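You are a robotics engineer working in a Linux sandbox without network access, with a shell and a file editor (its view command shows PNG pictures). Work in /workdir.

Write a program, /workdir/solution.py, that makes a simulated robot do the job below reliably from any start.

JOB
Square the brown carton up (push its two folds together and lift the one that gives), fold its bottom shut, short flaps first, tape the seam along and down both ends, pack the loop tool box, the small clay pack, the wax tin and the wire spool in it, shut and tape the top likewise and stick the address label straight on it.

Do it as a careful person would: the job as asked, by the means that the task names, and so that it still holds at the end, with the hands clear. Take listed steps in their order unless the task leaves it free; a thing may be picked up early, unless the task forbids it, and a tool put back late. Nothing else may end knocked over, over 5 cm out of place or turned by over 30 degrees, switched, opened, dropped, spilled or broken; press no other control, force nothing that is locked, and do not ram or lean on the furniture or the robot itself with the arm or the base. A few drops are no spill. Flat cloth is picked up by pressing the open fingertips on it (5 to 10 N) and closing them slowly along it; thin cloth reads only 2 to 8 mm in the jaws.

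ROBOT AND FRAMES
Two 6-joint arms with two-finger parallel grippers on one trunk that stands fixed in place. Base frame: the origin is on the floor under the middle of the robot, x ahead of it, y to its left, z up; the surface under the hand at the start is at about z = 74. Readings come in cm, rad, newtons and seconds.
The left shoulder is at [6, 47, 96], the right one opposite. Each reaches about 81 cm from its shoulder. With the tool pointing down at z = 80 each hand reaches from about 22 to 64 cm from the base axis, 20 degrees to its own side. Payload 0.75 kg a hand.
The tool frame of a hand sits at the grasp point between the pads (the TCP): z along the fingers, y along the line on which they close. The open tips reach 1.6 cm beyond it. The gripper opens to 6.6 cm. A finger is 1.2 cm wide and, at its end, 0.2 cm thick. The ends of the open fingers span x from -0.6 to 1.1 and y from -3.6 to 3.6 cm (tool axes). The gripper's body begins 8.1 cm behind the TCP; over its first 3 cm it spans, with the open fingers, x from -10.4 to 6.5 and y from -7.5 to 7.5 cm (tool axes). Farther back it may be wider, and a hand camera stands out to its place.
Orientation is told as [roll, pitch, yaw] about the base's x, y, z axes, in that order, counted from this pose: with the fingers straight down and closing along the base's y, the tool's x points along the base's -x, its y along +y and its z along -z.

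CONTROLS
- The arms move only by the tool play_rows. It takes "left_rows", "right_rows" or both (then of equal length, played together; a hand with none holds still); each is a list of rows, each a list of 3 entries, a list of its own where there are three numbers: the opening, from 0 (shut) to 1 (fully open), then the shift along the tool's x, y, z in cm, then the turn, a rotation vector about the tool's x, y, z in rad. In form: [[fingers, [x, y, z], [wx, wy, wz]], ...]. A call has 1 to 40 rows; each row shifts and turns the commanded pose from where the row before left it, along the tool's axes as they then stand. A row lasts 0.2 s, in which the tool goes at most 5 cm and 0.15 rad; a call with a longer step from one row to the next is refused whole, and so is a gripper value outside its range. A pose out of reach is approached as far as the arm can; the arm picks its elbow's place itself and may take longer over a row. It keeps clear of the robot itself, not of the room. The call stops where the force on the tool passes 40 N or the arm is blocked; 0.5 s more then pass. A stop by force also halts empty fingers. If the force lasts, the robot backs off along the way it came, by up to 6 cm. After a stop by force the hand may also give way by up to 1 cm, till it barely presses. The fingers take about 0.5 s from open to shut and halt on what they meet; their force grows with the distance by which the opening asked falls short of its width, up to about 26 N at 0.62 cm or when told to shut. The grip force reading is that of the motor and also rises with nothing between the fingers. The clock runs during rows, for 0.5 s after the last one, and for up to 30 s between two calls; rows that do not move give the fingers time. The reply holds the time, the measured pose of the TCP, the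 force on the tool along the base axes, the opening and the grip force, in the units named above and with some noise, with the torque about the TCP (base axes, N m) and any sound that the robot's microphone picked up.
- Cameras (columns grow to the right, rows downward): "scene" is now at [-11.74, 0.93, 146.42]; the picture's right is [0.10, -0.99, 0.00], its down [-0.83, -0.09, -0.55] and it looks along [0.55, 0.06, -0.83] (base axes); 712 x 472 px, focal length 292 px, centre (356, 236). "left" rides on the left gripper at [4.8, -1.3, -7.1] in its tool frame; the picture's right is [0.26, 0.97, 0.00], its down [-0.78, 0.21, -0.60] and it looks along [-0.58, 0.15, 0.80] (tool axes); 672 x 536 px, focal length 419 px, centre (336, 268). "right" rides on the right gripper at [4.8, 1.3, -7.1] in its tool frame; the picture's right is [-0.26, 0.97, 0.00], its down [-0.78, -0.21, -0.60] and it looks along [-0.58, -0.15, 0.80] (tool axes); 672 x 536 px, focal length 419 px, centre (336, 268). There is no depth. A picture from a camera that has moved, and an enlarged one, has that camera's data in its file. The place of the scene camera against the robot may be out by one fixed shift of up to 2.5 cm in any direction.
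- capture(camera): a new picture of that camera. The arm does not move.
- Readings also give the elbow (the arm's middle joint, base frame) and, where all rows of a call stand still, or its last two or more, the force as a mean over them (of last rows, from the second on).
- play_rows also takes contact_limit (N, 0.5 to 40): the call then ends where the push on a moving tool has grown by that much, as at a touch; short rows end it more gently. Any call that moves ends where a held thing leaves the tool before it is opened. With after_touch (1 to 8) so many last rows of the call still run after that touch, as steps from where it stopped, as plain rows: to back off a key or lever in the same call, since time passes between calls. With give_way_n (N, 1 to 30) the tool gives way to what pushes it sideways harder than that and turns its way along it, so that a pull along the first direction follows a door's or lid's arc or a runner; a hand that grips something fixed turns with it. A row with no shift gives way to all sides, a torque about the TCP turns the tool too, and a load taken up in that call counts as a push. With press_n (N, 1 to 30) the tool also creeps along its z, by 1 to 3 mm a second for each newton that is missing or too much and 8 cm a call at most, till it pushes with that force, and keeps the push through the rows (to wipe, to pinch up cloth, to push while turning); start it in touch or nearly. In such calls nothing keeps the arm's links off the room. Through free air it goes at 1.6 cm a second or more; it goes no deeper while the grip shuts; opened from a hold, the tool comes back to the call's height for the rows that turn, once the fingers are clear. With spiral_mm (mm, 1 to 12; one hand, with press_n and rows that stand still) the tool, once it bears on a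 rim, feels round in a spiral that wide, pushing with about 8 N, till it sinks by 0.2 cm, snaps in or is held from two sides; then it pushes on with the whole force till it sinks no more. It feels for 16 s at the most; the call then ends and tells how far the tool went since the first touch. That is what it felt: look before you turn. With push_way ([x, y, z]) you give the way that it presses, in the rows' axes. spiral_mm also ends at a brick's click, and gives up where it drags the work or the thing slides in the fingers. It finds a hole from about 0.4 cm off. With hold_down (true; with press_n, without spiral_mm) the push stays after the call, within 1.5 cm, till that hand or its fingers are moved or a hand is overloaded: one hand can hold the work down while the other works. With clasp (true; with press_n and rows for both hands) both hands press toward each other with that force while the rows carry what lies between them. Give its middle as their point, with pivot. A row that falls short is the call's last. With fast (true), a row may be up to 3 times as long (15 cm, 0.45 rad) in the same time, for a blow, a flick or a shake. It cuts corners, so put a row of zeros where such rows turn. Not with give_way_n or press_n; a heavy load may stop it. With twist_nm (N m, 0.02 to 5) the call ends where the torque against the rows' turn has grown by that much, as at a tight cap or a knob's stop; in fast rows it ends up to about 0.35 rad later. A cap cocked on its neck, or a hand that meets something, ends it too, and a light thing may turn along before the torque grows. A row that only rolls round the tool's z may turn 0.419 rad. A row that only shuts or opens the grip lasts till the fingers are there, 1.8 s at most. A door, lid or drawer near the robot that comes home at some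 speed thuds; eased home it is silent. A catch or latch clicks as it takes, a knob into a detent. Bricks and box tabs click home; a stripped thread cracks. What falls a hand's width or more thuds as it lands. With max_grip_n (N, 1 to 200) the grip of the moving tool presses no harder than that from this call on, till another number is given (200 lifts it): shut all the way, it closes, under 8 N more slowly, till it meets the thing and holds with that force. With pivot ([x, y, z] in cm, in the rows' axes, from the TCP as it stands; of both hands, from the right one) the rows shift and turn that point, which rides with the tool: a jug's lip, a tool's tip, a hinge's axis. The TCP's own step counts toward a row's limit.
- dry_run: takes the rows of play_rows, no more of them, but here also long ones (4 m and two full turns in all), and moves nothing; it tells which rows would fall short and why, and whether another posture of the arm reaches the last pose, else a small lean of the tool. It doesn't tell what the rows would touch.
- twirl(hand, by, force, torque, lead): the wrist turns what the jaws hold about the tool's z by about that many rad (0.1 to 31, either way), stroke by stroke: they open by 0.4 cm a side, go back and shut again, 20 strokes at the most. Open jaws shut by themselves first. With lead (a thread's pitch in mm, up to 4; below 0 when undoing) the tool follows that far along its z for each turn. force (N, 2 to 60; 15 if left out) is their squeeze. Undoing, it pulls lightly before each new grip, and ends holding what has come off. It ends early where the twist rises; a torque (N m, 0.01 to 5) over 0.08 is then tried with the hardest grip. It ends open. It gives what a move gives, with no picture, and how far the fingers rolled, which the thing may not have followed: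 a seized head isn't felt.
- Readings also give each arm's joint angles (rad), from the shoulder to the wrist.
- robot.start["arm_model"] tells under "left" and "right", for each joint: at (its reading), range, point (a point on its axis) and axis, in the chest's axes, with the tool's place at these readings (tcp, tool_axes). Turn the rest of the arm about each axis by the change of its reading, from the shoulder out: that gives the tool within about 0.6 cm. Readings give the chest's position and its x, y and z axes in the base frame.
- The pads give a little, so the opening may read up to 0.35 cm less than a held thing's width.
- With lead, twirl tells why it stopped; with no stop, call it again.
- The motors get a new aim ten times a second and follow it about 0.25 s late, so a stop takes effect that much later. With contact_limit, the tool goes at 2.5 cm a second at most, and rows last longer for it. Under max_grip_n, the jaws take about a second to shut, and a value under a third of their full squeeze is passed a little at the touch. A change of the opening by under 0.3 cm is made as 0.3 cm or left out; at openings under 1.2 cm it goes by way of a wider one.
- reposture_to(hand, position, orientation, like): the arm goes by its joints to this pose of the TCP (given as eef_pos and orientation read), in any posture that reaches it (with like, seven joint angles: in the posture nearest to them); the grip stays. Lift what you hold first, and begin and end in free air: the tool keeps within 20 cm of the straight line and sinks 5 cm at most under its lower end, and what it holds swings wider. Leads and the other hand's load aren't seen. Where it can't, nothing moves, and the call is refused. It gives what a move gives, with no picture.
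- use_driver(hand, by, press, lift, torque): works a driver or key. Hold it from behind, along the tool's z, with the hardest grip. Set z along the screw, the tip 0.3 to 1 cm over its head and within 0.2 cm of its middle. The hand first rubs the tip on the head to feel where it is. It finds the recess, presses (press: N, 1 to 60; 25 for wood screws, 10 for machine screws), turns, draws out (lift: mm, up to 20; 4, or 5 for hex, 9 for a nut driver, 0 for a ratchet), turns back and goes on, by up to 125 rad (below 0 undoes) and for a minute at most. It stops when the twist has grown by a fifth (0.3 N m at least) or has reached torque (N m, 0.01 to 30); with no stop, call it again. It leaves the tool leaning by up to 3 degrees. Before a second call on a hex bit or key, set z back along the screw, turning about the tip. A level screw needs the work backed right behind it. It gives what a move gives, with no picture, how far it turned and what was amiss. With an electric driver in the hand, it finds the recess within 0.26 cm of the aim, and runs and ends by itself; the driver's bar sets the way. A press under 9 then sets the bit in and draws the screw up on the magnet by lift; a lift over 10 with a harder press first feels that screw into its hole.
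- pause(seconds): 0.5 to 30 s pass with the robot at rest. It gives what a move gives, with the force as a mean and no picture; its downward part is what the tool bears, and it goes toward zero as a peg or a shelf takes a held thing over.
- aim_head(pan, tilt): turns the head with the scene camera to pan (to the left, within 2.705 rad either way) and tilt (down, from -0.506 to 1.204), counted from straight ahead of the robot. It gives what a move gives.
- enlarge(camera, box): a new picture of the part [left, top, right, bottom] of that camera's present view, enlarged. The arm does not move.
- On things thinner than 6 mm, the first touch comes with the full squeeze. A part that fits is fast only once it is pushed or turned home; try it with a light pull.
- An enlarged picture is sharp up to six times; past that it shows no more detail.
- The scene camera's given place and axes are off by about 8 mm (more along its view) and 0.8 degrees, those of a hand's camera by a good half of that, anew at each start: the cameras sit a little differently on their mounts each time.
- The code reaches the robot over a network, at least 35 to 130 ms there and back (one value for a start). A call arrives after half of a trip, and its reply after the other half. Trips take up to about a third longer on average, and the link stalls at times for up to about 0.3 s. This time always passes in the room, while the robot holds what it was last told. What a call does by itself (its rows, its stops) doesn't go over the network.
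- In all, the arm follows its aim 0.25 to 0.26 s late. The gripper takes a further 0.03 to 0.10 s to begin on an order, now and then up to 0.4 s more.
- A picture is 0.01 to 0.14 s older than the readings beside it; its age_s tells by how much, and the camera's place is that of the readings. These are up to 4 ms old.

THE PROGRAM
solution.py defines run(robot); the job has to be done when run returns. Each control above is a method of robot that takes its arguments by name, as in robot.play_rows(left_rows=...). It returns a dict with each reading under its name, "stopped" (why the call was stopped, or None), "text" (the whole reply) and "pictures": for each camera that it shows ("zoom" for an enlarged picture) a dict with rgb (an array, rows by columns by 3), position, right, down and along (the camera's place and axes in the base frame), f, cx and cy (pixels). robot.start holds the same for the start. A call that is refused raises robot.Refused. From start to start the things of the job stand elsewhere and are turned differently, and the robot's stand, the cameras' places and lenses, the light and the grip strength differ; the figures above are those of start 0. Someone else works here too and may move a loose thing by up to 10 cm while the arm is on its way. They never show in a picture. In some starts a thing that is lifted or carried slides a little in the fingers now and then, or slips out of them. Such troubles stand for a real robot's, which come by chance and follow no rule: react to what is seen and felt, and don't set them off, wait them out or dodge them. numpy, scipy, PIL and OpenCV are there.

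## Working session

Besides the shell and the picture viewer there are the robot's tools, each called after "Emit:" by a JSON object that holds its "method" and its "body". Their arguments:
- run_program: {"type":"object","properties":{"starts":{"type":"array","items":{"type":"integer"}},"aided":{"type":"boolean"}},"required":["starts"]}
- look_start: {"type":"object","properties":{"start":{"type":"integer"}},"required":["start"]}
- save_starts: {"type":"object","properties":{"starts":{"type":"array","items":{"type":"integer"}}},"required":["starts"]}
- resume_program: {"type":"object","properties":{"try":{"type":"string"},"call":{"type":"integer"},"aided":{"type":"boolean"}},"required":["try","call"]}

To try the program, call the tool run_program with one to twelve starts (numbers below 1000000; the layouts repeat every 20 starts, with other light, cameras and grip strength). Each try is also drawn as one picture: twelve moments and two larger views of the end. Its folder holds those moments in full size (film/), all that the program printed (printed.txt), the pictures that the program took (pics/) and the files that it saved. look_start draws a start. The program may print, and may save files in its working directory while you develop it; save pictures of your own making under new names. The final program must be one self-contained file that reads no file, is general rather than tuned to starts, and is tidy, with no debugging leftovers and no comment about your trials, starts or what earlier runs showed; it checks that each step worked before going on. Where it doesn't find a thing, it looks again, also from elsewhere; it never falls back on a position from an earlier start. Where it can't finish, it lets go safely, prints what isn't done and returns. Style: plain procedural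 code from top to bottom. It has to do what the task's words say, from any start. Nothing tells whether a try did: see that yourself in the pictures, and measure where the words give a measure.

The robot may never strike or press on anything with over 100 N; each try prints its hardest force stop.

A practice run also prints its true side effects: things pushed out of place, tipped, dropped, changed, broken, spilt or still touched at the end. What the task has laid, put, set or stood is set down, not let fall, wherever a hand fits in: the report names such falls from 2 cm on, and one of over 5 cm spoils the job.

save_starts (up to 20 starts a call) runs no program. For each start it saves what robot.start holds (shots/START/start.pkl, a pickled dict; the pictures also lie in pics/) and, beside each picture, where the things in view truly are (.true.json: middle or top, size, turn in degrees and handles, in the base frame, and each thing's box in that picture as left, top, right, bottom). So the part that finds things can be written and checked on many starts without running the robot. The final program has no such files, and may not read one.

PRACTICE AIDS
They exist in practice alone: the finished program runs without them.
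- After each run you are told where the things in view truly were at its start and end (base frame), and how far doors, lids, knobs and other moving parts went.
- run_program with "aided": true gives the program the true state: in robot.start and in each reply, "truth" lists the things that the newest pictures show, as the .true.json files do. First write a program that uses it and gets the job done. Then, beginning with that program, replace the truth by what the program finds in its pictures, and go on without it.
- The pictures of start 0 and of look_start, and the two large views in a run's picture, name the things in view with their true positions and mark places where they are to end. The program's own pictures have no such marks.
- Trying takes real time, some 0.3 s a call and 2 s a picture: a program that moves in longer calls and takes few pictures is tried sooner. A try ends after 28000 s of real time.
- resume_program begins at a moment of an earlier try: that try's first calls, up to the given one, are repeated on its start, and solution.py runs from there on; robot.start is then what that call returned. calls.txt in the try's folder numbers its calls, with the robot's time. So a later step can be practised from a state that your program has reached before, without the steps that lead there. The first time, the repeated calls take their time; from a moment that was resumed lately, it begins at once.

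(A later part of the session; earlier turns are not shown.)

```bash
cd /workdir; ls; ls dev; wc -l dev/*.py; cat dev/motion.py
```

```text
dev
dev_old1
dev_old2
ed.py
lg.sh
mont.py
pics
resume.txt
runs
see.sh
shots
solution.py
start0
v
__pycache__
back.py
base0.py
dbg.py
exp_close.py
exp_gun1.py
exp_sq1.py
exp_stand.py
exp_tape.py
exp_tape1.py
exp_tape2.py
fake.py
fitflat.py
fitjoint.py
fitk.py
front.py
hooks.py
job.py
kin.py
layouts.py
lib0.py
motion.py
motion_old.py
see2.py
t1.py
t2.py
t3.py
tfit.py
tools.py
tthings.py
vision.py
   189 dev/back.py
     9 dev/base0.py
    57 dev/dbg.py
   102 dev/exp_close.py
    49 dev/exp_gun1.py
    33 dev/exp_sq1.py
    56 dev/exp_stand.py
    87 dev/exp_tape.py
    68 dev/exp_tape1.py
    51 dev/exp_tape2.py
    47 dev/fake.py
    63 dev/fitflat.py
    43 dev/fitjoint.py
    22 dev/fitk.py
   431 dev/front.py
    62 dev/hooks.py
   518 dev/job.py
    41 dev/kin.py
    34 dev/layouts.py
    34 dev/lib0.py
   328 dev/motion.py
   161 dev/motion_old.py
   190 dev/see2.py
    20 dev/t1.py
    28 dev/t2.py
    16 dev/t3.py
    17 dev/tfit.py
    21 dev/tools.py
    12 dev/tthings.py
   514 dev/vision.py
  3303 total
import re

import cv2
import numpy as np
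from scipy.ndimage import map_coordinates
from scipy.optimize import least_squares
from scipy.spatial.transform import Rotation as Rot

HANDS = ('left', 'right')
TABLE = 74.0
UP = np.array([0.0, 0.0, 1.0])
DOWN = np.diag([-1.0, 1.0, -1.0])
SHOULDER = {'left': np.array([6.0, 47.0, 96.0]), 'right': np.array([6.0, -47.0, 96.0])}
PARK = {'left': vec(25, 55, 110), 'right': vec(25, -55, 110)}
SIGN = {'left': -1, 'right': 1}
Q_LOW = np.array([-3.054, -1.815, 0.035, -3.054, -1.8326, -3.054])
Q_HIGH = np.array([3.054, 1.2217, 3.1067, 3.054, 2.199, 3.054])
HAND_LENGTH = 19.97
TIP = np.array([0.25, 0.0, 1.56])
STIFFNESS = np.array([140.0, 290.0, 450.0, 65.0, 180.0, 20.0])
SAG = np.radians([0.0, 0.19, 0.075, 0.55, 0.25, 0.0])
FRICTION = np.radians([0.17, 0.35, 0.25, 0.26, 0.22, 0.18])
LOAD_FRICTION = np.radians([0.0, 0.085, 0.06, 0.0, 0.0, 0.0])
S = {}


class Mishap(Exception):
    """Something did not go as planned; the step may be tried again."""


# ---------------------------------------------------------------- geometry

def first(row):
    return row[0]


def vec(*v):
    return np.array(v, float)


def unit(v):
    return np.asarray(v, float) / np.linalg.norm(v)


def turn(v):
    return Rot.from_rotvec(np.asarray(v, float)).as_matrix()


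def rotvec(R):
    return Rot.from_matrix(R).as_rotvec()


def cos_sin(degrees):
    return np.cos(np.radians(degrees)), np.sin(np.radians(degrees))


def rx(degrees):
    c, s = cos_sin(degrees)
    return np.array([[1, 0, 0], [0, c, -s], [0, s, c]])


def ry(degrees):
    c, s = cos_sin(degrees)
    return np.array([[c, 0, s], [0, 1, 0], [-s, 0, c]])


def rz(degrees):
    c, s = cos_sin(degrees)
    return np.array([[c, -s, 0], [s, c, 0], [0, 0, 1]])


def axes(z, x=None, y=None):
    """The rotation with the given z axis whose x (or y) axis is nearest to the given one."""
    z = unit(z)
    if x is None:
        x = np.cross(y, z)
    x = unit(np.asarray(x, float) - z * np.dot(x, z))
    return np.stack([x, np.cross(z, x), z], 1)


# ---------------------------------------------------------------- the arms

def links(hand, q):
    """Joint axes, elbow, wrist and the tool's axes."""
    s, d = SIGN[hand], np.degrees(q)
    upper = rz(s * d[0]) @ ry(d[1])
    fore = upper @ ry(d[2])
    rolled = fore @ rz(s * d[3])
    R = rolled @ ry(d[4]) @ rz(s * d[5])
    elbow = SHOULDER[hand] + upper @ vec(6, 0, 30)
    hinges = np.array([s * UP, upper[:, 1], upper[:, 1], s * fore[:, 2], rolled[:, 1], s * R[:, 2]])
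    return hinges, elbow, elbow + 30 * fore[:, 2], R


def fk(hand, q):
    _, _, wrist, R = links(hand, q)
    return wrist + HAND_LENGTH * R[:, 2], R


def ik(hand, p, R, flip=1):
    """Joint angles for a pose, with the wrist bent to the side given by flip."""
    s = SIGN[hand]
    w = np.asarray(p) - HAND_LENGTH * R[:, 2] - SHOULDER[hand]
    upper, kink = np.hypot(6, 30), np.arctan2(6, 30)
    c = np.clip((w @ w - upper ** 2 - 900) / (60 * upper), -1, 1)
    bend = np.arccos(c)
    q0 = np.arctan2(w[1], w[0])
    q1 = np.arctan2(np.hypot(w[0], w[1]), w[2]) - np.arctan2(30 * np.sin(bend), upper + 30 * c) - kink
    M = (rz(np.degrees(q0)) @ ry(np.degrees(q1 + bend + kink))).T @ R
    return vec(s * q0, q1, bend + kink, s * np.arctan2(flip * M[1, 2], flip * M[0, 2]),
               flip * np.arccos(np.clip(M[2, 2], -1, 1)), s * np.arctan2(flip * M[2, 1], -flip * M[2, 0]))


def slack(q):
    """How far a posture is from the joints' ends, the stretched arm and the straight wrist."""
    return min((q - Q_LOW).min(), (Q_HIGH - q).min(), q[2] - 0.45, abs(q[4]) - 0.15, 2.0 - q[4])


def ease(hand, path, flip=1):
    """The least slack along a path; below zero also where the wrist would have to spin round."""
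    q = np.array([ik(hand, *point[:2], flip) for point in path])
    return min(min(slack(a) for a in q), 1 - np.abs(np.diff(q, axis=0)).max(initial=0))


def leverage(hand, q, point):
    """Rows: the torque in N m at each joint for 1 N at the point."""
    hinges, elbow, wrist, _ = links(hand, q)
    roots = np.array([SHOULDER[hand], SHOULDER[hand], elbow, elbow, wrist, wrist])
    return np.cross(hinges, point - roots) / 100


def weight(hand, q):
    """The torque of the arm's own weight at each joint."""
    _, elbow, wrist, R = links(hand, q)
    parts = ((2, 7.8, 0.35 * SHOULDER[hand] + 0.65 * elbow), (3, 2.9, 0.6 * elbow + 0.4 * wrist),
             (4, 3.9, 0.2 * elbow + 0.8 * wrist), (6, 7.8, wrist + R @ vec(-1, 0, 9)))
    return -sum(load * leverage(hand, q, centre)[:, 2] * (np.arange(6) < last) for last, load, centre in parts)


def note(reply):
    S['read'].update({key: value for key, value in reply.items() if key != 'pictures'})
    return reply


def read_pose(hand):
    r = S['read']
    return np.array(r[hand + '_eef_pos']), Rot.from_euler('xyz', r[hand + '_orientation']).as_matrix() @ DOWN


def read_joints(hand):
    return np.delete(S['read'][hand + '_joint angles'], 2)


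def joints(hand):
    return read_joints(hand) + S[hand]['offset']


def pose(hand):
    return fk(hand, joints(hand))


def tip(hand):
    p, R = pose(hand)
    return p + R @ TIP


def width(hand):
    return S['read'][hand + '_width']


def begin(robot):
    S.clear()
    S.update(read={}, things={}, stance='lying')
    note(robot.start)
    for hand in HANDS:
        S[hand] = dict(offset=np.zeros(6), mount=np.zeros(6), grip=1.0)
        hold(hand, None)
        anchor(robot, hand)
        rest(hand)


def hold(hand, name, least=0):
    """Notes what a hand holds, and the width under which it has been lost."""
    S[hand].update(holds=name, least=least, load=None, contact=TIP)


def rest(hand):
    """Takes the place where the arm stands for its aim."""
    arm = S[hand]
    arm.update(aim=pose(hand), q=joints(hand), way=np.zeros(6), trim=np.zeros(6), push=np.zeros(3), strain=np.zeros(6),
               goal=(*arm['sent'], arm['grip']))


def command(hand, q):
    """The pose to ask for so that the soft, rubbing joints come to rest at q, bearing their load and pushing as wanted."""
    arm = S[hand]
    p, R = fk(hand, q)
    strain = leverage(hand, q, p + R @ arm['contact']) @ arm['push'] / STIFFNESS
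    if arm['load'] is not None:
        strain += arm['load'][0] * leverage(hand, q, p + R @ arm['load'][1])[:, 2] / STIFFNESS
    arm.update(way=np.clip(arm['way'] + (q - arm['q'] + strain - arm['strain']) / 0.004, -1, 1), q=q, strain=strain)
    torque = weight(hand, q)
    lead = arm['way'] * (FRICTION + LOAD_FRICTION * np.abs(torque)) - SAG * torque + strain + arm['trim']
    return fk(hand, q - arm['offset'] + lead)


def rebend(robot, hand, p, R, flip):
    """Goes to a pose high in free air, with the wrist bent to the given side."""
    arm, q = S[hand], ik(hand, p, R, flip) - S[hand]['offset']
    arm['sent'] = fk(hand, q)
    note(robot.reposture_to(hand=hand, position=arm['sent'][0].tolist(), like=np.insert(q, 2, 0).tolist(),
                            orientation=Rot.from_matrix(arm['sent'][1] @ DOWN.T).as_euler('xyz').tolist()))
    rest(hand)


def swing(robot, hand, p, R):
    """Goes to a pose by the joints, through free air, never below the straight line."""
    arm = S[hand]
    start, goal = arm['q'], ik(hand, p, R, np.sign(arm['q'][4]))
    low, path = arm['aim'][0][2], []
    for t in np.linspace(0, 1, 2 + int(np.abs((goal - start) * vec(2, 2, 1.5, 1, 1, 1)).max() / 0.12))[1:]:
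        place, facing = fk(hand, start + (goal - start) * t)
        place[2] = max(place[2], low + (p[2] - low) * t)
        path.append((place, facing))
    arm['trim'] = np.zeros(6)
    play(robot, {hand: path})


def park(robot, *hands):
    for hand in hands:
        if S[hand]['q'][4] < 0:
            rebend(robot, hand, PARK[hand], DOWN, 1)
        swing(robot, hand, PARK[hand], DOWN)


def line(a, b, step=2.0, angle=0.1, count=None):
    w = rotvec(a[1].T @ b[1])
    if count is None:
        count = int(max(1, np.ceil(np.linalg.norm(b[0] - a[0]) / step), np.ceil(np.linalg.norm(w) / angle)))
    return [(a[0] + (b[0] - a[0]) * t, a[1] @ turn(w * t)) for t in np.arange(1, count + 1) / count]


def play(robot, paths, **options):
    """Leads the hands along lists of poses, in step with each other; a pose may carry an opening and a push."""
    hands, goals = tuple(paths) if options else HANDS, []
    for k in range(max(len(path) for path in paths.values())):
        for hand, path in paths.items():
            arm, point = S[hand], path[min(k, len(path) - 1)]
            arm.update(zip(('aim', 'grip', 'push'), (point[:2], *point[2:])))
            arm['goal'] = (*command(hand, ik(hand, *arm['aim'], np.sign(arm['q'][4]))), float(np.clip(arm['grip'], 0, 1)))
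        goals.append({hand: S[hand]['goal'] for hand in hands})
    while goals:
        goals = goals[send(robot, goals, **options):]
        for hand in HANDS:
            if width(hand) < S[hand]['least']:
                lost = S[hand]['holds']
                hold(hand, None)
                raise Mishap(f'the {lost} is not in the {hand} hand')


def send(robot, goals, **options):
    """Plays as many goals as fit into one call and tells how many were reached."""
    trail, reached = {hand: [S[hand]['sent']] for hand in goals[0]}, []
    for k, goal in enumerate(goals):
        pieces = max(len(line(trail[hand][-1], goal[hand], 4.8, 0.145)) for hand in trail)
        reached += [k] * (pieces - 1) + [k + 1]
        for hand in trail:
            trail[hand] += [(p, R, goal[hand][2]) for p, R in line(trail[hand][-1], goal[hand], count=pieces)]
    rows = {hand + '_rows': [[b[2], (a[1].T @ (b[0] - a[0])).tolist(), rotvec(a[1].T @ b[1]).tolist()]
                             for a, b in zip(poses, poses[1:41])] for hand, poses in trail.items()}
    reply = note(robot.play_rows(**rows, **options))
    why, last = reply['stopped'], min(40, len(reached))
    for hand in trail:
        S[hand]['sent'] = read_pose(hand) if why else trail[hand][last][:2]
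    if why:
        row = re.search(r'row (\d+)', why)
        if not (row and 'left the tool' in why):
            raise Mishap(why)
        return min(reached[min(int(row[1]), last) - 1], len(goals) - 1)
    for hand in re.findall(r'(left|right) hand out of reach', reply['text']):
        anchor(robot, hand)
        if hand in trail and np.linalg.norm(S[hand]['sent'][0] - trail[hand][last][0]) > 3.5:
            raise Mishap(f'a pose is out of reach of the {hand} hand')
    return reached[last - 1]


def anchor(robot, hand):
    """Makes the commanded pose known again by sending the arm to where it stands."""
    r, S[hand]['sent'] = S['read'], read_pose(hand)
    try:
        note(robot.reposture_to(hand=hand, position=list(r[hand + '_eef_pos']), orientation=list(r[hand + '_orientation']),
                                like=list(r[hand + '_joint angles'])))
    except robot.Refused:
        pass


def move(robot, hand, p, R=None, step=2.0):
    play(robot, {hand: line(S[hand]['aim'], (p, S[hand]['aim'][1] if R is None else R), step)})


def shift(robot, hand, d, step=2.0):
    move(robot, hand, S[hand]['aim'][0] + d, step=step)


def grip(robot, hand, opening, rows=2, **options):
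    S[hand]['grip'] = opening
    play(robot, {hand: [S[hand]['aim']] * rows}, **options)


def press(robot, hand, push, rows=6):
    """Changes the force with which a hand pushes where it stands."""
    arm = S[hand]
    play(robot, {hand: [(*arm['aim'], arm['grip'], f) for f in np.linspace(arm['push'], push, rows + 1)[1:]]})


def settle(robot, *hands, within=0.15, times=3):
    """Trims the commands till the hands stand at their aims."""
    for _ in range(times):
        off = [h for h in hands if within < np.linalg.norm(pose(h)[0] - S[h]['aim'][0]) < 4]
        if not off:
            break
        for hand in off:
            arm = S[hand]
            error = arm['q'] - joints(hand)
            worth = np.abs(error) > 0.0015
            arm['way'] = np.where(worth, np.sign(error), arm['way'])
            arm['trim'] = arm['trim'] + error * worth
        play(robot, {hand: [S[hand]['aim']] * 2 for hand in off})
```

```bash
cd /workdir; cat dev/job.py
```

```text
from vision import *

SIDE = {'left': 1, 'right': -1}
LEFT = vec(0, 1, 0)
AJAR, HOLD, SEAM = 0.12, 18, 22.7
LONG_FLAP = {'left': NEAR, 'right': FAR}
BODY = (((-2.5, 2.5), (-7.5, 7.5), (-11, -7.8)), ((-10.4, -2), (-2.3, 2.3), (-13, -7.5)), ((2, 6.5), (-3, 3), (-11, -7.3)),
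        ((-2.5, 2.5), (-3, 3), (-20, -11)))


# ---------------------------------------------------------------- poses and small moves

def lattice(*ranges, spacing=2.5):
    return np.stack(np.meshgrid(*[np.linspace(a, b, 1 + int(np.ceil((b - a) / spacing))) for a, b in ranges]), -1).reshape(-1, 3)


BODY_POINTS = np.vstack([lattice(*part) for part in BODY])


def hull(p, R, opening):
    """Points all over a hand."""
    fingers = [(0.25 + x * (0.85 + 0.05 * k), side * (3.3 * opening + y * (0.3 + 0.2 * k)), 1.56 - k)
               for k in range(0, 9, 2) for x in (-1, 1) for side in (-1, 1) for y in (0, 1)]
    return p + np.vstack([BODY_POINTS, fingers]) @ R.T


def placed(points, place):
    return points @ rz(place[2]).T + vec(*place[:2], TABLE)


def at(point, R, *opening):
    """The pose that puts the fingertips at a point."""
    return (point - R @ TIP, R, *opening)


def leaning(toward, degrees, x):
    """The tool pointing down, with its wrist leant toward a side."""
    c, s = cos_sin(degrees)
    return axes(-s * np.asarray(toward) - c * UP, x=x)


def through(keys, count=5):
    """Points on the straight lines from key to key."""
    return [point for a, b in zip(keys, keys[1:]) for point in np.linspace(a, b, count + 1)[1:]]


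def approach(robot, hand, p, R, opening, by):
    """Comes to a pose from a point a little off it."""
    S[hand]['grip'] = opening
    swing(robot, hand, p + by, R)
    move(robot, hand, p, step=1.5)
    settle(robot, hand)


def withdraw(robot, hand, back, up):
    shift(robot, hand, up * UP - back * S[hand]['aim'][1][:, 2])


def let_go(robot, hand):
    hold(hand, None)
    grip(robot, hand, 0.5, 3)
    withdraw(robot, hand, 7, 1)


def pinch_flap(robot, hand):
    hold(hand, 'flap', 0.1)
    grip(robot, hand, 0, 4)
    DEBUG(None, 'width', hand)
    if width(hand) > 0.75:
        raise Mishap(f'the {hand} hand has more than a flap in it')


# ---------------------------------------------------------------- looking round
# A box is the middle of the carton's upper hinges, the direction along its seam to the left and that across it, away from the robot.

def look_for(robot, name, find, places):
    """Seeks a thing round each of some places (x, y, radius): from the head, then from a hand held high near by."""
    park(robot, *HANDS)
    for x, y, radius in places:
        if find(close_up(robot, vec(x, y, TABLE + 2), radius + 6), (x, y), radius):
            return
    for x, y, radius in places:
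        hand = 'left' if y > -12 else 'right'
        swing(robot, hand, vec(np.clip(x - 18, 24, 40), y + 4 * SIDE[hand], 108), DOWN)
        shot = take(robot, hand)
        park(robot, hand)
        if find(shot, (x, y), radius):
            return
    raise Mishap(f'the {name} was not found')


def box_at(place):
    u = rz(place[YAW]) @ LEFT
    return vec(place[X], place[Y], TABLE + WALL + (FLAP if S['stance'] == 'on flaps' else 0.2)), u, np.cross(u, UP)


def find_carton(shot, shifts, free):
    """Fits the carton, starting at some shifts from where it was, with the named flaps at any angle."""
    fits = [fit_carton(shot, S['carton'] + np.r_[shift, np.zeros(6)], S['stance'], (X, Y, YAW, SKEW, *free)) for shift in shifts]
    state, edges, brown = max(fits, key=lambda fit: fit[1] + 0.3 * fit[2])
    DEBUG(None, 'carton', state, edges, brown, shot)
    found = edges > 0.45 and brown > 0.5 and np.linalg.norm((state - S['carton'])[:2]) < 20
    if found:
        S['carton'], S['things']['carton'] = state, (*state[:3], 23, 23, 0, 17.5)
    return found


def glance_at_carton(robot, *free):
    """Looks for the carton where it was, with the hands as they stand."""
    standing = S['stance'] == 'on flaps'
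    return find_carton(close_up(robot, vec(*S['carton'][:2], TABLE + 9 + 6 * standing), 19 + 2 * standing), [(0, 0)], free)


def look_at_carton(robot, *free):
    park(robot, *HANDS)
    if not glance_at_carton(robot, *free):
        look_for(robot, 'carton', lambda shot, *_: find_carton(shot, [(0, 0), *6 * CORNERS], free), [(*S['carton'][:2] + vec(6, 0), 26)])
    return box_at(S['carton'])


def check_carton(robot, *free):
    if not glance_at_carton(robot, *free):
        raise Mishap('the carton is not as it should be')
    return box_at(S['carton'])


# ---------------------------------------------------------------- shutting an end

ALL_FLAPS = (NEAR, FAR, LEFT_END, RIGHT_END)


def on_long_flap(hand, box, along, angle, tilt=None, gap=0):
    """The pose with the jaws astride a long flap: the near one for the left hand, the far one for the right.

    Angles count inward from upright; with a gap, the inner finger lies on the flap."""
    (c, u, w), k = box, SIDE[hand]
    flap, tool = (np.array(cos_sin(a)) @ [UP, k * w] for a in (angle, angle if tilt is None else tilt))
    R = axes(-np.array(cos_sin(30 if hand == 'left' else 48)) @ [tool, k * u], x=u)
    point = c - k * HALF_WIDTH * w + along * k * u + (4.5 + 0.3 * gap) * flap
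    return at(point - gap / 2 * R[:, 1] * np.sign(k * w @ R[:, 1]), R, gap / 6.6)


def pinch_long_flaps(robot, along, *hands):
    box = box_at(S['carton'])
    for hand in hands:
        p, R, _ = on_long_flap(hand, box, along, S['carton'][LONG_FLAP[hand]])
        approach(robot, hand, p, R, 0.6, -8 * R[:, 2])
        pinch_flap(robot, hand)


def bend_long_flaps(robot, place, along, angle):
    """Pinches both long flaps, carries the carton to a place by them, bends them alike and eases them back."""
    pinch_long_flaps(robot, along, *HANDS)
    start, goal = {hand: S['carton'][LONG_FLAP[hand]] for hand in HANDS}, box_at(place)
    boxes = [box_at(S['carton'][:3] + t * (place - S['carton'][:3])) + np.outer((min(1, 4 * t, 4 - 4 * t), 0, 0), 0.7 * UP)
             for t in np.linspace(0, 1, 13)[1:]]
    S['carton'][:LEFT_END] = *place, 0, 0.4 * angle, 0.4 * angle
    play(robot, {hand: [on_long_flap(hand, box, along, start[hand]) for box in boxes] for hand in HANDS})
    keys = [(angle, angle, 0)] if angle > -30 else [(-28, -28, 0), (-30, -28, 3.5), (angle, -28, 3.5)]
    play(robot, {hand: [on_long_flap(hand, goal, along, *key) for key in through([(start[hand], start[hand], 0)] + keys, 12)]
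                 for hand in HANDS})
    note(robot.pause(seconds=4))
    keys = [keys[-1], (0.45 * angle, 0.45 * angle, keys[-1][2])]
    play(robot, {hand: [on_long_flap(hand, goal, along, *key) for key in through(keys, 8)] for hand in HANDS})


def over_short_hinge(hand, box, inward, height, lean, gap):
    """The pose that puts the inner fingertip at a place measured from the hinge of the hand's short flap."""
    (c, u, w), k = box, SIDE[hand]
    if hand == 'right' and S.get('variant'):
        lean = max(lean, 20)
    R = leaning(k * u, lean, k * w)
    point = c + k * (HALF_LENGTH - inward) * u + (height - 0.4) * UP - (3.2 if hand == 'left' else 5) * w
    return at(point + gap / 2 * R[:, 1] * np.sign(k * u @ R[:, 1]), R, gap / 6.6)


def nip_short_flap(robot, hand, box):
    """Pushes a short flap in next to the near wall, then nips it against its wall so that it will stay level."""
    keys = [(-2.4, 5.8, 25, 6.6), (0, 5.9, 25, 6.6), (3.5, 5, 25, 6.6), (5.4, 2.9, 18, 6.6), (5.5, -0.9, 14, 6.6),
            (4.7, -2.1, 14, 5.8), (3.2, -2.8, 14, 4.2), (1.3, -2.8, 14, 1.35)]
    approach(robot, hand, *over_short_hinge(hand, box, *keys[0]), 6 * UP + SIDE[hand] * box[1])
    for i, j in ((0, 2), (2, 4), (4, 6), (6, 7)):
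        play(robot, {hand: [over_short_hinge(hand, box, *key) for key in through(keys[i:j + 1])]})
        DEBUG(robot, f'nip {j}', hand, quiet=j != 6)


def fold_short_flaps(robot):
    """With the long flaps flared and the near one held, folds the right short flap; that hand then holds the carton for the left one."""
    box = look_at_carton(robot, *ALL_FLAPS)
    if S['stance'] == 'on bottom' and S['carton'][[NEAR, FAR]].max() < -8:
        pinch_long_flaps(robot, 4.5, 'left')
    else:
        bend_long_flaps(robot, S['station'], 4.5, -28)
        let_go(robot, 'right')
        box = box_at(S['station'])
    nip_short_flap(robot, 'right', box)
    let_go(robot, 'left')
    park(robot, 'left')
    S['carton'][RIGHT_END] = 150
    box = check_carton(robot)
    nip_short_flap(robot, 'left', box)
    note(robot.pause(seconds=10))
    keys = [(1.3, -2.8, 14, 1.35), (3, -2, 14, 4.2), (3, 2, 14, 4.6), (1, 9, 14, 4.6)]
    play(robot, {hand: [over_short_hinge(hand, box, *key) for key in through(keys)] for hand in HANDS})
    S['carton'][LEFT_END:] = 85
    look_at_carton(robot, *ALL_FLAPS)
    return S['carton'][LEFT_END:].min() > 76


def press_long_flaps(robot, box):
    """Pushes both half-shut long flaps down at once, so that the carton stays where it is, and no harder than they need."""
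    c, u, w = box

    def arc(hand, angle, push):
        k, (cos, sin) = SIDE[hand], cos_sin(angle)
        r = np.interp(angle, [0, 90], [6.2, 5.2])
        point = c - k * (HALF_WIDTH - r * sin + cos) * w + (r * cos + 0.6 * sin) * UP
        return *at(point, leaning(k * u, 40, -k * u)), AJAR, push * (k * cos * w - sin * UP)

    for hand in HANDS:
        approach(robot, hand, *arc(hand, 8, 0)[:3], 6 * UP - 3 * SIDE[hand] * w)
    play(robot, {hand: [arc(hand, *key) for key in through([(8, 0), (45, 3), (70, 4.5), (92, 5)], 8)] for hand in HANDS})
    note(robot.pause(seconds=6))
    play(robot, {hand: [arc(hand, *key) for key in through([(92, 5), (60, 0), (30, 0)])] for hand in HANDS})
    for hand in HANDS:
        withdraw(robot, hand, 5, 4)


def fold_long_flaps(robot):
    """Creases the long flaps till they rest so far shut that one hand can hold both down."""
    box = look_at_carton(robot, NEAR, FAR)
    if S['carton'][[NEAR, FAR]].min() < 14:
        bend_long_flaps(robot, S['station'], 6.5, 50)
        for hand in HANDS:
            let_go(robot, hand)
        box = look_at_carton(robot, NEAR, FAR)
    press_long_flaps(robot, box)
    S['carton'][[NEAR, FAR]] = 52
    look_at_carton(robot, NEAR, FAR)
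    return S['carton'][[NEAR, FAR]].min() > 38


# ---------------------------------------------------------------- moving the shut carton

def clasp(hand, place, rolled, slant, gap, push=0, lift=0):
    """The pose of a hand on its end wall, for the carton rolled toward the robot by an angle from standing on its flaps.

    The right fingertips turn the carton and the left ones are a pivot; slant turns the right hand clear of the table."""
    u, k, (cos, sin) = rz(place[2]) @ LEFT, SIDE[hand], cos_sin(rolled)
    opening, side = np.array([(sin, -cos), (cos, sin)]) @ [np.cross(u, UP), UP]
    depth, tilt = (4.5, -0.1) if slant else (7.6, 0.1)
    middle = vec(*place[:2], TABLE + 8.7 * abs(cos) + 7.85 * sin + lift) + (depth - 8.7) * opening + 2.8 * side
    R = leaning(u, 48, -u) if hand == 'left' else axes(u - tilt * opening, x=-np.array(cos_sin(slant)) @ [opening, side])
    return *at(middle + k * (SEAM / 2 + gap + 0.55 * (k > 0)) * u, R), 1 if k < 0 else AJAR, -k * push * u


def carry_by_ends(robot, angle):
    """Clasps the carton by its ends and takes it to the station, close above the table, rolling it by an angle on the way."""
    start = {'on flaps': 0, 'lying': 90, 'on bottom': 180}[S['stance']]
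    place, slant = beyond(S['carton'], 3.9 * (start == 90)), 55 * (start == 0)

    def holding(hand, share, *key):
        return clasp(hand, place + share * (S['station'] - place), start + share * angle, slant, *key)

    for hand in HANDS:
        approach(robot, hand, *holding(hand, 0, 2)[:3], 8 * UP + SIDE[hand] * box_at(place)[1])
    for keys, count in (([(0, 2, 0, 0), (0, -0.2, 0, 0), (0, -0.2, 11, 0)], 6),
                        ([(0, -0.2, 11, 0), (0.11, -0.2, 11, 1), (0.5, -0.2, 11, 1), (0.89, -0.2, 11, 1), (1, -0.2, 11, 0)], 7),
                        ([(1, -0.2, 11, 0), (1, 0, 0, 0), (1, 2, 0, 0)], 5)):
        play(robot, {hand: [holding(hand, *key) for key in through(keys, count)] for hand in HANDS})
        DEBUG(robot, 'clasp', *HANDS, quiet=count != 7)
    play(robot, {hand: line(S[hand]['aim'], (S[hand]['aim'][0] + 8 * UP, S[hand]['aim'][1])) for hand in HANDS})


def bring_to_station(robot, *free):
    box = look_at_carton(robot, *free)
    if (np.abs(S['carton'][:3] - S['station']) > vec(2, 1.3, 4)).any():
        carry_by_ends(robot, 0)
        S['carton'][:3] = S['station']
        box = look_at_carton(robot, *free)
    return box


def turn_over(robot):
    """Rolls the carton from its open flaps onto its side, and from there onto its taped bottom."""
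    park(robot, *HANDS)
    shot, fits = close_up(robot, vec(*S['station'][:2], TABLE + 9), 24), []
    for stance, ahead, flaps in (('on flaps', 0, 90), ('lying', -3.9, 90), ('on bottom', 0, 0)):
        state, edges, brown = fit_carton(shot, vec(*beyond(S['station'], ahead), 0, *[flaps] * 4), stance, (X, Y, YAW))
        fits.append((edges + 0.3 * brown, stance, state))
    DEBUG(robot, 'note', 'stances', [100 * fit[0] for fit in fits])
    _, S['stance'], S['carton'] = max(fits, key=first)
    look_at_carton(robot)
    if S['stance'] != 'on bottom':
        carry_by_ends(robot, 90)
    return S['stance'] == 'on bottom'


# ---------------------------------------------------------------- taping

ROLLER, ROLL, GUN_LOAD = vec(-17.8, -3.17, 0.8), vec(-7.8, 2.8, -0.7), (3.8, vec(-8.5, 1.4, -0.4))


def gun_facing(yaw, pitch, lean):
    c, s = cos_sin(lean)
    return rz(yaw) @ ry(pitch) @ axes([1, 0, 0], x=[0, s, c])


def gun_rising():
    """The way from the gun lying on its side to the gun held upright; the table bears it till it stands on its nose."""
    handle, yaw = vec(*S['gun'][:2], TABLE + 2.3), S['gun'][2]
    path = [(handle, rz(yaw) @ DOWN)]
    for turned, pitch, lean, dx, dy in through([(-90, 90, -90, 0, 0), (-63, 50, -75, 4, -1), (-40, 20, -42, 9, -1)], 10):
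        R = gun_facing(yaw + turned, pitch, lean)
        z, p = R[2], handle + rz(yaw - 5) @ vec(dx, dy, 0)
        flat = vec(z[0], z[1], 0) / (np.hypot(z[0], z[1]) + 0.02)
        p[2] = TABLE + 0.2 - min((c - r * flat - 2.7 * np.sign(z[2]) * UP) @ z for c, r in ((ROLLER - 1.5 * UP, 1.9), (ROLL, 5.3)))
        path.append((p, R))
    return path + [(path[-1][0] + vec(-3, 0, 14), gun_facing(-25, 5, -15))]


def sight_gun(robot):
    """Brings the right hand over the gun, following it if it has been moved."""
    for _ in range(4):
        known, (p, R) = S['gun'], gun_rising()[0]
        S['right']['grip'] = 0.8
        swing(robot, 'right', p + 15 * UP + 8 * R[:, 0], R)
        if not find_gun(take(robot, 'right'), S['things']['roll'][:2], 12):
            break
        if np.linalg.norm((S['gun'] - known)[:2]) < 1.5:
            return
    S['gun'] = None
    raise Mishap('the tape gun is not where it was')


def take_gun(robot):
    sight_gun(robot)
    (p, R), *path, upright = gun_rising()
    approach(robot, 'right', p + 4 * UP, R, 0.8, 8 * UP)
    move(robot, 'right', p, step=1)
    hold('right', 'tape gun', 1.6)
    grip(robot, 'right', 0, 4)
    if width('right') > 2.9:
        hold('right', None)
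        raise Mishap('the tape gun is not held by its handle')
    play(robot, {'right': path})
    S['right'].update(load=GUN_LOAD, contact=ROLLER)
    move(robot, 'right', *upright)


def lift_gun(robot, box):
    """Raises the gun and takes it back over the carton, where the left arm is not in its way."""
    along, _, height = roller_place(box, 0)
    if along > -5:
        shift(robot, 'right', max(0, 7 - height) * UP)
        for key in ((along, 7.5, 0), (0, 8, 0), (-8, 7, -15)):
            move(robot, 'right', *roller_pose(box, *key)[:2])


def return_gun(robot):
    *path, upright = gun_rising()
    move(robot, 'right', *upright)
    move(robot, 'right', *path[-1])
    S['right'].update(load=None, contact=TIP)
    play(robot, {'right': path[::-1]})
    hold('right', None)
    grip(robot, 'right', 0.8, 3)
    shift(robot, 'right', 12 * UP)


def roller_pose(box, along, height, lean, ahead=0, down=0, twist=0):
    """The pose that puts the roller's axis at a place measured from the seam's right end, and its push ahead and down.

    Twist is the angle by which the hand is turned ahead of the gun, whose handle levers the jaws open under load."""
    c, u, w = box
    R = axes(w, x=np.array(cos_sin(lean)) @ [UP, u]) @ ry(-4)
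    return c + (along - SEAM / 2) * u + (height + 0.2) * UP - R @ ROLLER, R @ rz(twist), 0, ahead * u - down * UP


def pried():
    return np.clip(35 * (width('right') - S['handle'] - 0.03), 0, 25)


def roller_place(box, twist):
    """Where the roller is: along the seam, beside it and above it."""
    (c, u, w), (p, R) = box, pose('right')
    return np.array([u, w, UP]) @ (p + R @ rz(-twist) @ ROLLER - c) + vec(SEAM / 2, 0, -0.2)


def roll_on(robot, box, keys, count=5):
    """Leads the roller from key to key, offset by what the soft arm has been straying."""
    drift = S['drift'] @ [box[1], box[2], UP]
    play(robot, {'right': [(p + drift, *more) for p, *more in (roller_pose(box, *key) for key in through(keys, count))]})


def steer(robot, box, keys):
    """Leads the roller through the air, taking up its straying at each key."""
    for a, b in zip(keys, keys[1:]):
        roll_on(robot, box, [a, b])
        S['drift'] = np.clip(S['drift'] + 0.7 * (vec(b[0], 0, b[1]) - roller_place(box, 0)), -2.5, 2.5)
    DEBUG(robot, 'tape', vec(*b))


def roll(robot, box, keys):
    """Rolls the pressed gun over the top, through places and leans, in short pieces that are steered by the readings."""
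    for a, b in zip(keys, keys[1:]):
        stops = np.linspace(a, b, 1 + int(np.ceil(max((b[0] - a[0]) / 2.5, (b[1] - a[1]) / 12))))
        for piece in zip(stops, stops[1:]):
            roll_on(robot, box, [(along, 1.25, lean, 0, 14, pried()) for along, lean in piece])
            error = vec(piece[1][0], 0) - roller_place(box, pried())[:2]
            S['drift'][:2] = np.clip(S['drift'][:2] + 0.6 * error, -1.5, 1.5)
            if error[0] > 3.5:
                raise Mishap('the roller has snagged')
    DEBUG(robot, 'tape', vec(b[0], 1.25, b[1]))


def hold_seam(robot, box):
    """Holds both long flaps down with the open left hand, one finger on each."""
    c, u, w = box
    R = leaning(u, 45, -u)
    path = [at(c + 6 * u + (5.3 * cos + 0.6) * UP, R, min(1, (HALF_WIDTH - 5.3 * sin - 0.2) / 3.3))
            for cos, sin in map(cos_sin, np.linspace(40, 90, 10))]
    approach(robot, 'left', *path[0], 3 * UP)
    play(robot, {'left': [(*point, -k * 0.8 * UP) for k, point in enumerate(path)]})
    press(robot, 'left', -HOLD * UP)
    if pose('left')[0][2] > path[-1][0][2] + 1.2:
        raise Mishap('the long flaps do not go down')


def hold_far_flap(robot, box):
    """Bears on the carton with the left hand, beside the seam."""
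    c, u, w = box
    side = unit(w + u)
    approach(robot, 'left', *at(c + 5.5 * w + 7.5 * u + 1.8 * UP, leaning(side, 58, side)), 0.25, 7 * UP + 3 * u)
    shift(robot, 'left', -1.0 * UP, step=0.5)
    press(robot, 'left', -12 * UP)


def lift_left_hand(robot, way):
    press(robot, 'left', 0 * UP)
    shift(robot, 'left', 8.5 * UP + way)


def tape_right_wall(robot, box):
    """Lays tape up the right wall, takes it over the edge through the air and sets the roller down on the seam."""
    move(robot, 'right', *roller_pose(box, -3.2, -5.5, -32)[:2])
    settle(robot, 'right')
    S.update(drift=np.zeros(3), handle=width('right'))
    S['right']['trim'] = np.zeros(6)
    steer(robot, box, [(-3.2, -5.5, -32), (-2.25, -4.5, -32), (-1.55, -4.5, -32)])
    S['drift'][0] = 0
    keys = [(-1.55, -4.5, -32, 0, 0, 0), (-1.25, -4.2, -32, 6, 0, 7), (-1.25, -2.1, -32, 6, 0, 11), (-1.25, 0, -32, 6, 0, 15),
            (-1.25, 3, -32, 3, 0, 15)]
    roll_on(robot, box, keys, 4)
    DEBUG(robot, 'tape', 'wall')
    S['drift'][2] = 0
    roll_on(robot, box, [keys[-1], (0, 3, -32, 0, 0, pried() / 2), (2.5, 2.8, -15, 0, 0, 0)])
    roll_on(robot, box, [(2.5, 2.8, -15, 0, 0, pried()), (2.5, 1.25, -8, 0, 14, pried())])
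    DEBUG(robot, 'tape', 'down')


def tape_left_wall(robot, box, top):
    """Takes the tape round the left edge through the air, lays it down the wall and tips the gun back onto its blade."""
    box, wall, S['drift'][0] = (box[0] + top * UP, *box[1:]), SEAM + 1.25, 0
    lean = max([44] + [lean for lean in range(45, 55) if ease('right', [roller_pose(box, wall + 0.5, -5.7, lean)]) > 0.04])
    roll_on(robot, box, [(SEAM - 0.3, 1.25 - top, 24, 0, 14), (SEAM + 1.5, 1.25, 36, 0, 0)])
    steer(robot, box, [(SEAM + 1.5, 1.25, 36), (wall + 0.9, 0, 44), (wall + 0.7, -1.5, lean - 3), (wall + 0.5, -2, lean)])
    press(robot, 'left', -HOLD * UP, 3)
    keys = [(wall + 0.5, -2, lean, 0, 0, 0), (wall, -2.4, lean, -5, 0, -5), (wall, -4, lean, -5, 0, -9), (wall, -5.7, lean, -5, 0, -13)]
    roll_on(robot, box, keys, 4)
    DEBUG(robot, 'tape', 'wall')
    roll_on(robot, box, [keys[-1], (wall + 0.3, -5.7, 32, -2, 0, -11), (wall + 3, -4, 22, 0, 0, 0), (wall + 4, 1, 10, 0, 0, 0),
                         (wall + 3, 7, 0, 0, 0, 0)], 6)


def is_taped(robot):
    """Looks along the seam from the head and at each end wall from a hand."""
    c, u, w = look_at_carton(robot)
    seen = [shows_tape(close_up(robot, c, 15), c + np.outer(np.linspace(-10, 10, 9), u) + 0.2 * UP, w)]
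    for hand in HANDS:
        out = SIDE[hand] * u
        S[hand]['grip'] = 1
        swing(robot, hand, c + 21 * out + 6 * UP, leaning(out, 25, out))
        shot = take(robot, hand)
        seen.append(shows_tape(shot, c + SEAM / 2 * out - np.outer((2, 3, 4), UP), w))
        DEBUG(robot, 'picture', shot)
        park(robot, hand)
    return all(seen)


def tape_seam(robot):
    if S['gun'] is None or S['attempt']:
        look_for_gun(robot)
    hold_seam(robot, bring_to_station(robot, NEAR, FAR))
    S['carton'][NEAR:] = 90
    box = check_carton(robot)
    take_gun(robot)
    tape_right_wall(robot, box)
    roll(robot, box, [(2.5, -8), (4.5, 5), (9, 10)])
    lift_left_hand(robot, 5 * box[1])
    hold_far_flap(robot, box)
    roll(robot, box, [(9, 10), (20, 15)])
    top = np.clip(roller_place(box, 0)[2] - 1.25, -1.5, 2)
    roll(robot, box, [(20, 15), (SEAM - 0.3, 24)])
    tape_left_wall(robot, box, top)
    lift_gun(robot, box)
    lift_left_hand(robot, box[2])
    park(robot, 'left')
    return_gun(robot)
    return is_taped(robot)


def look_for_gun(robot):
    last = [(*S['things']['roll'][:2], 14)] if 'roll' in S['things'] else []
    look_for(robot, 'tape gun', find_gun, last + [(53, -45, 13), (50, -45, 24)])


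def DEBUG(robot, *a, **k): pass
```

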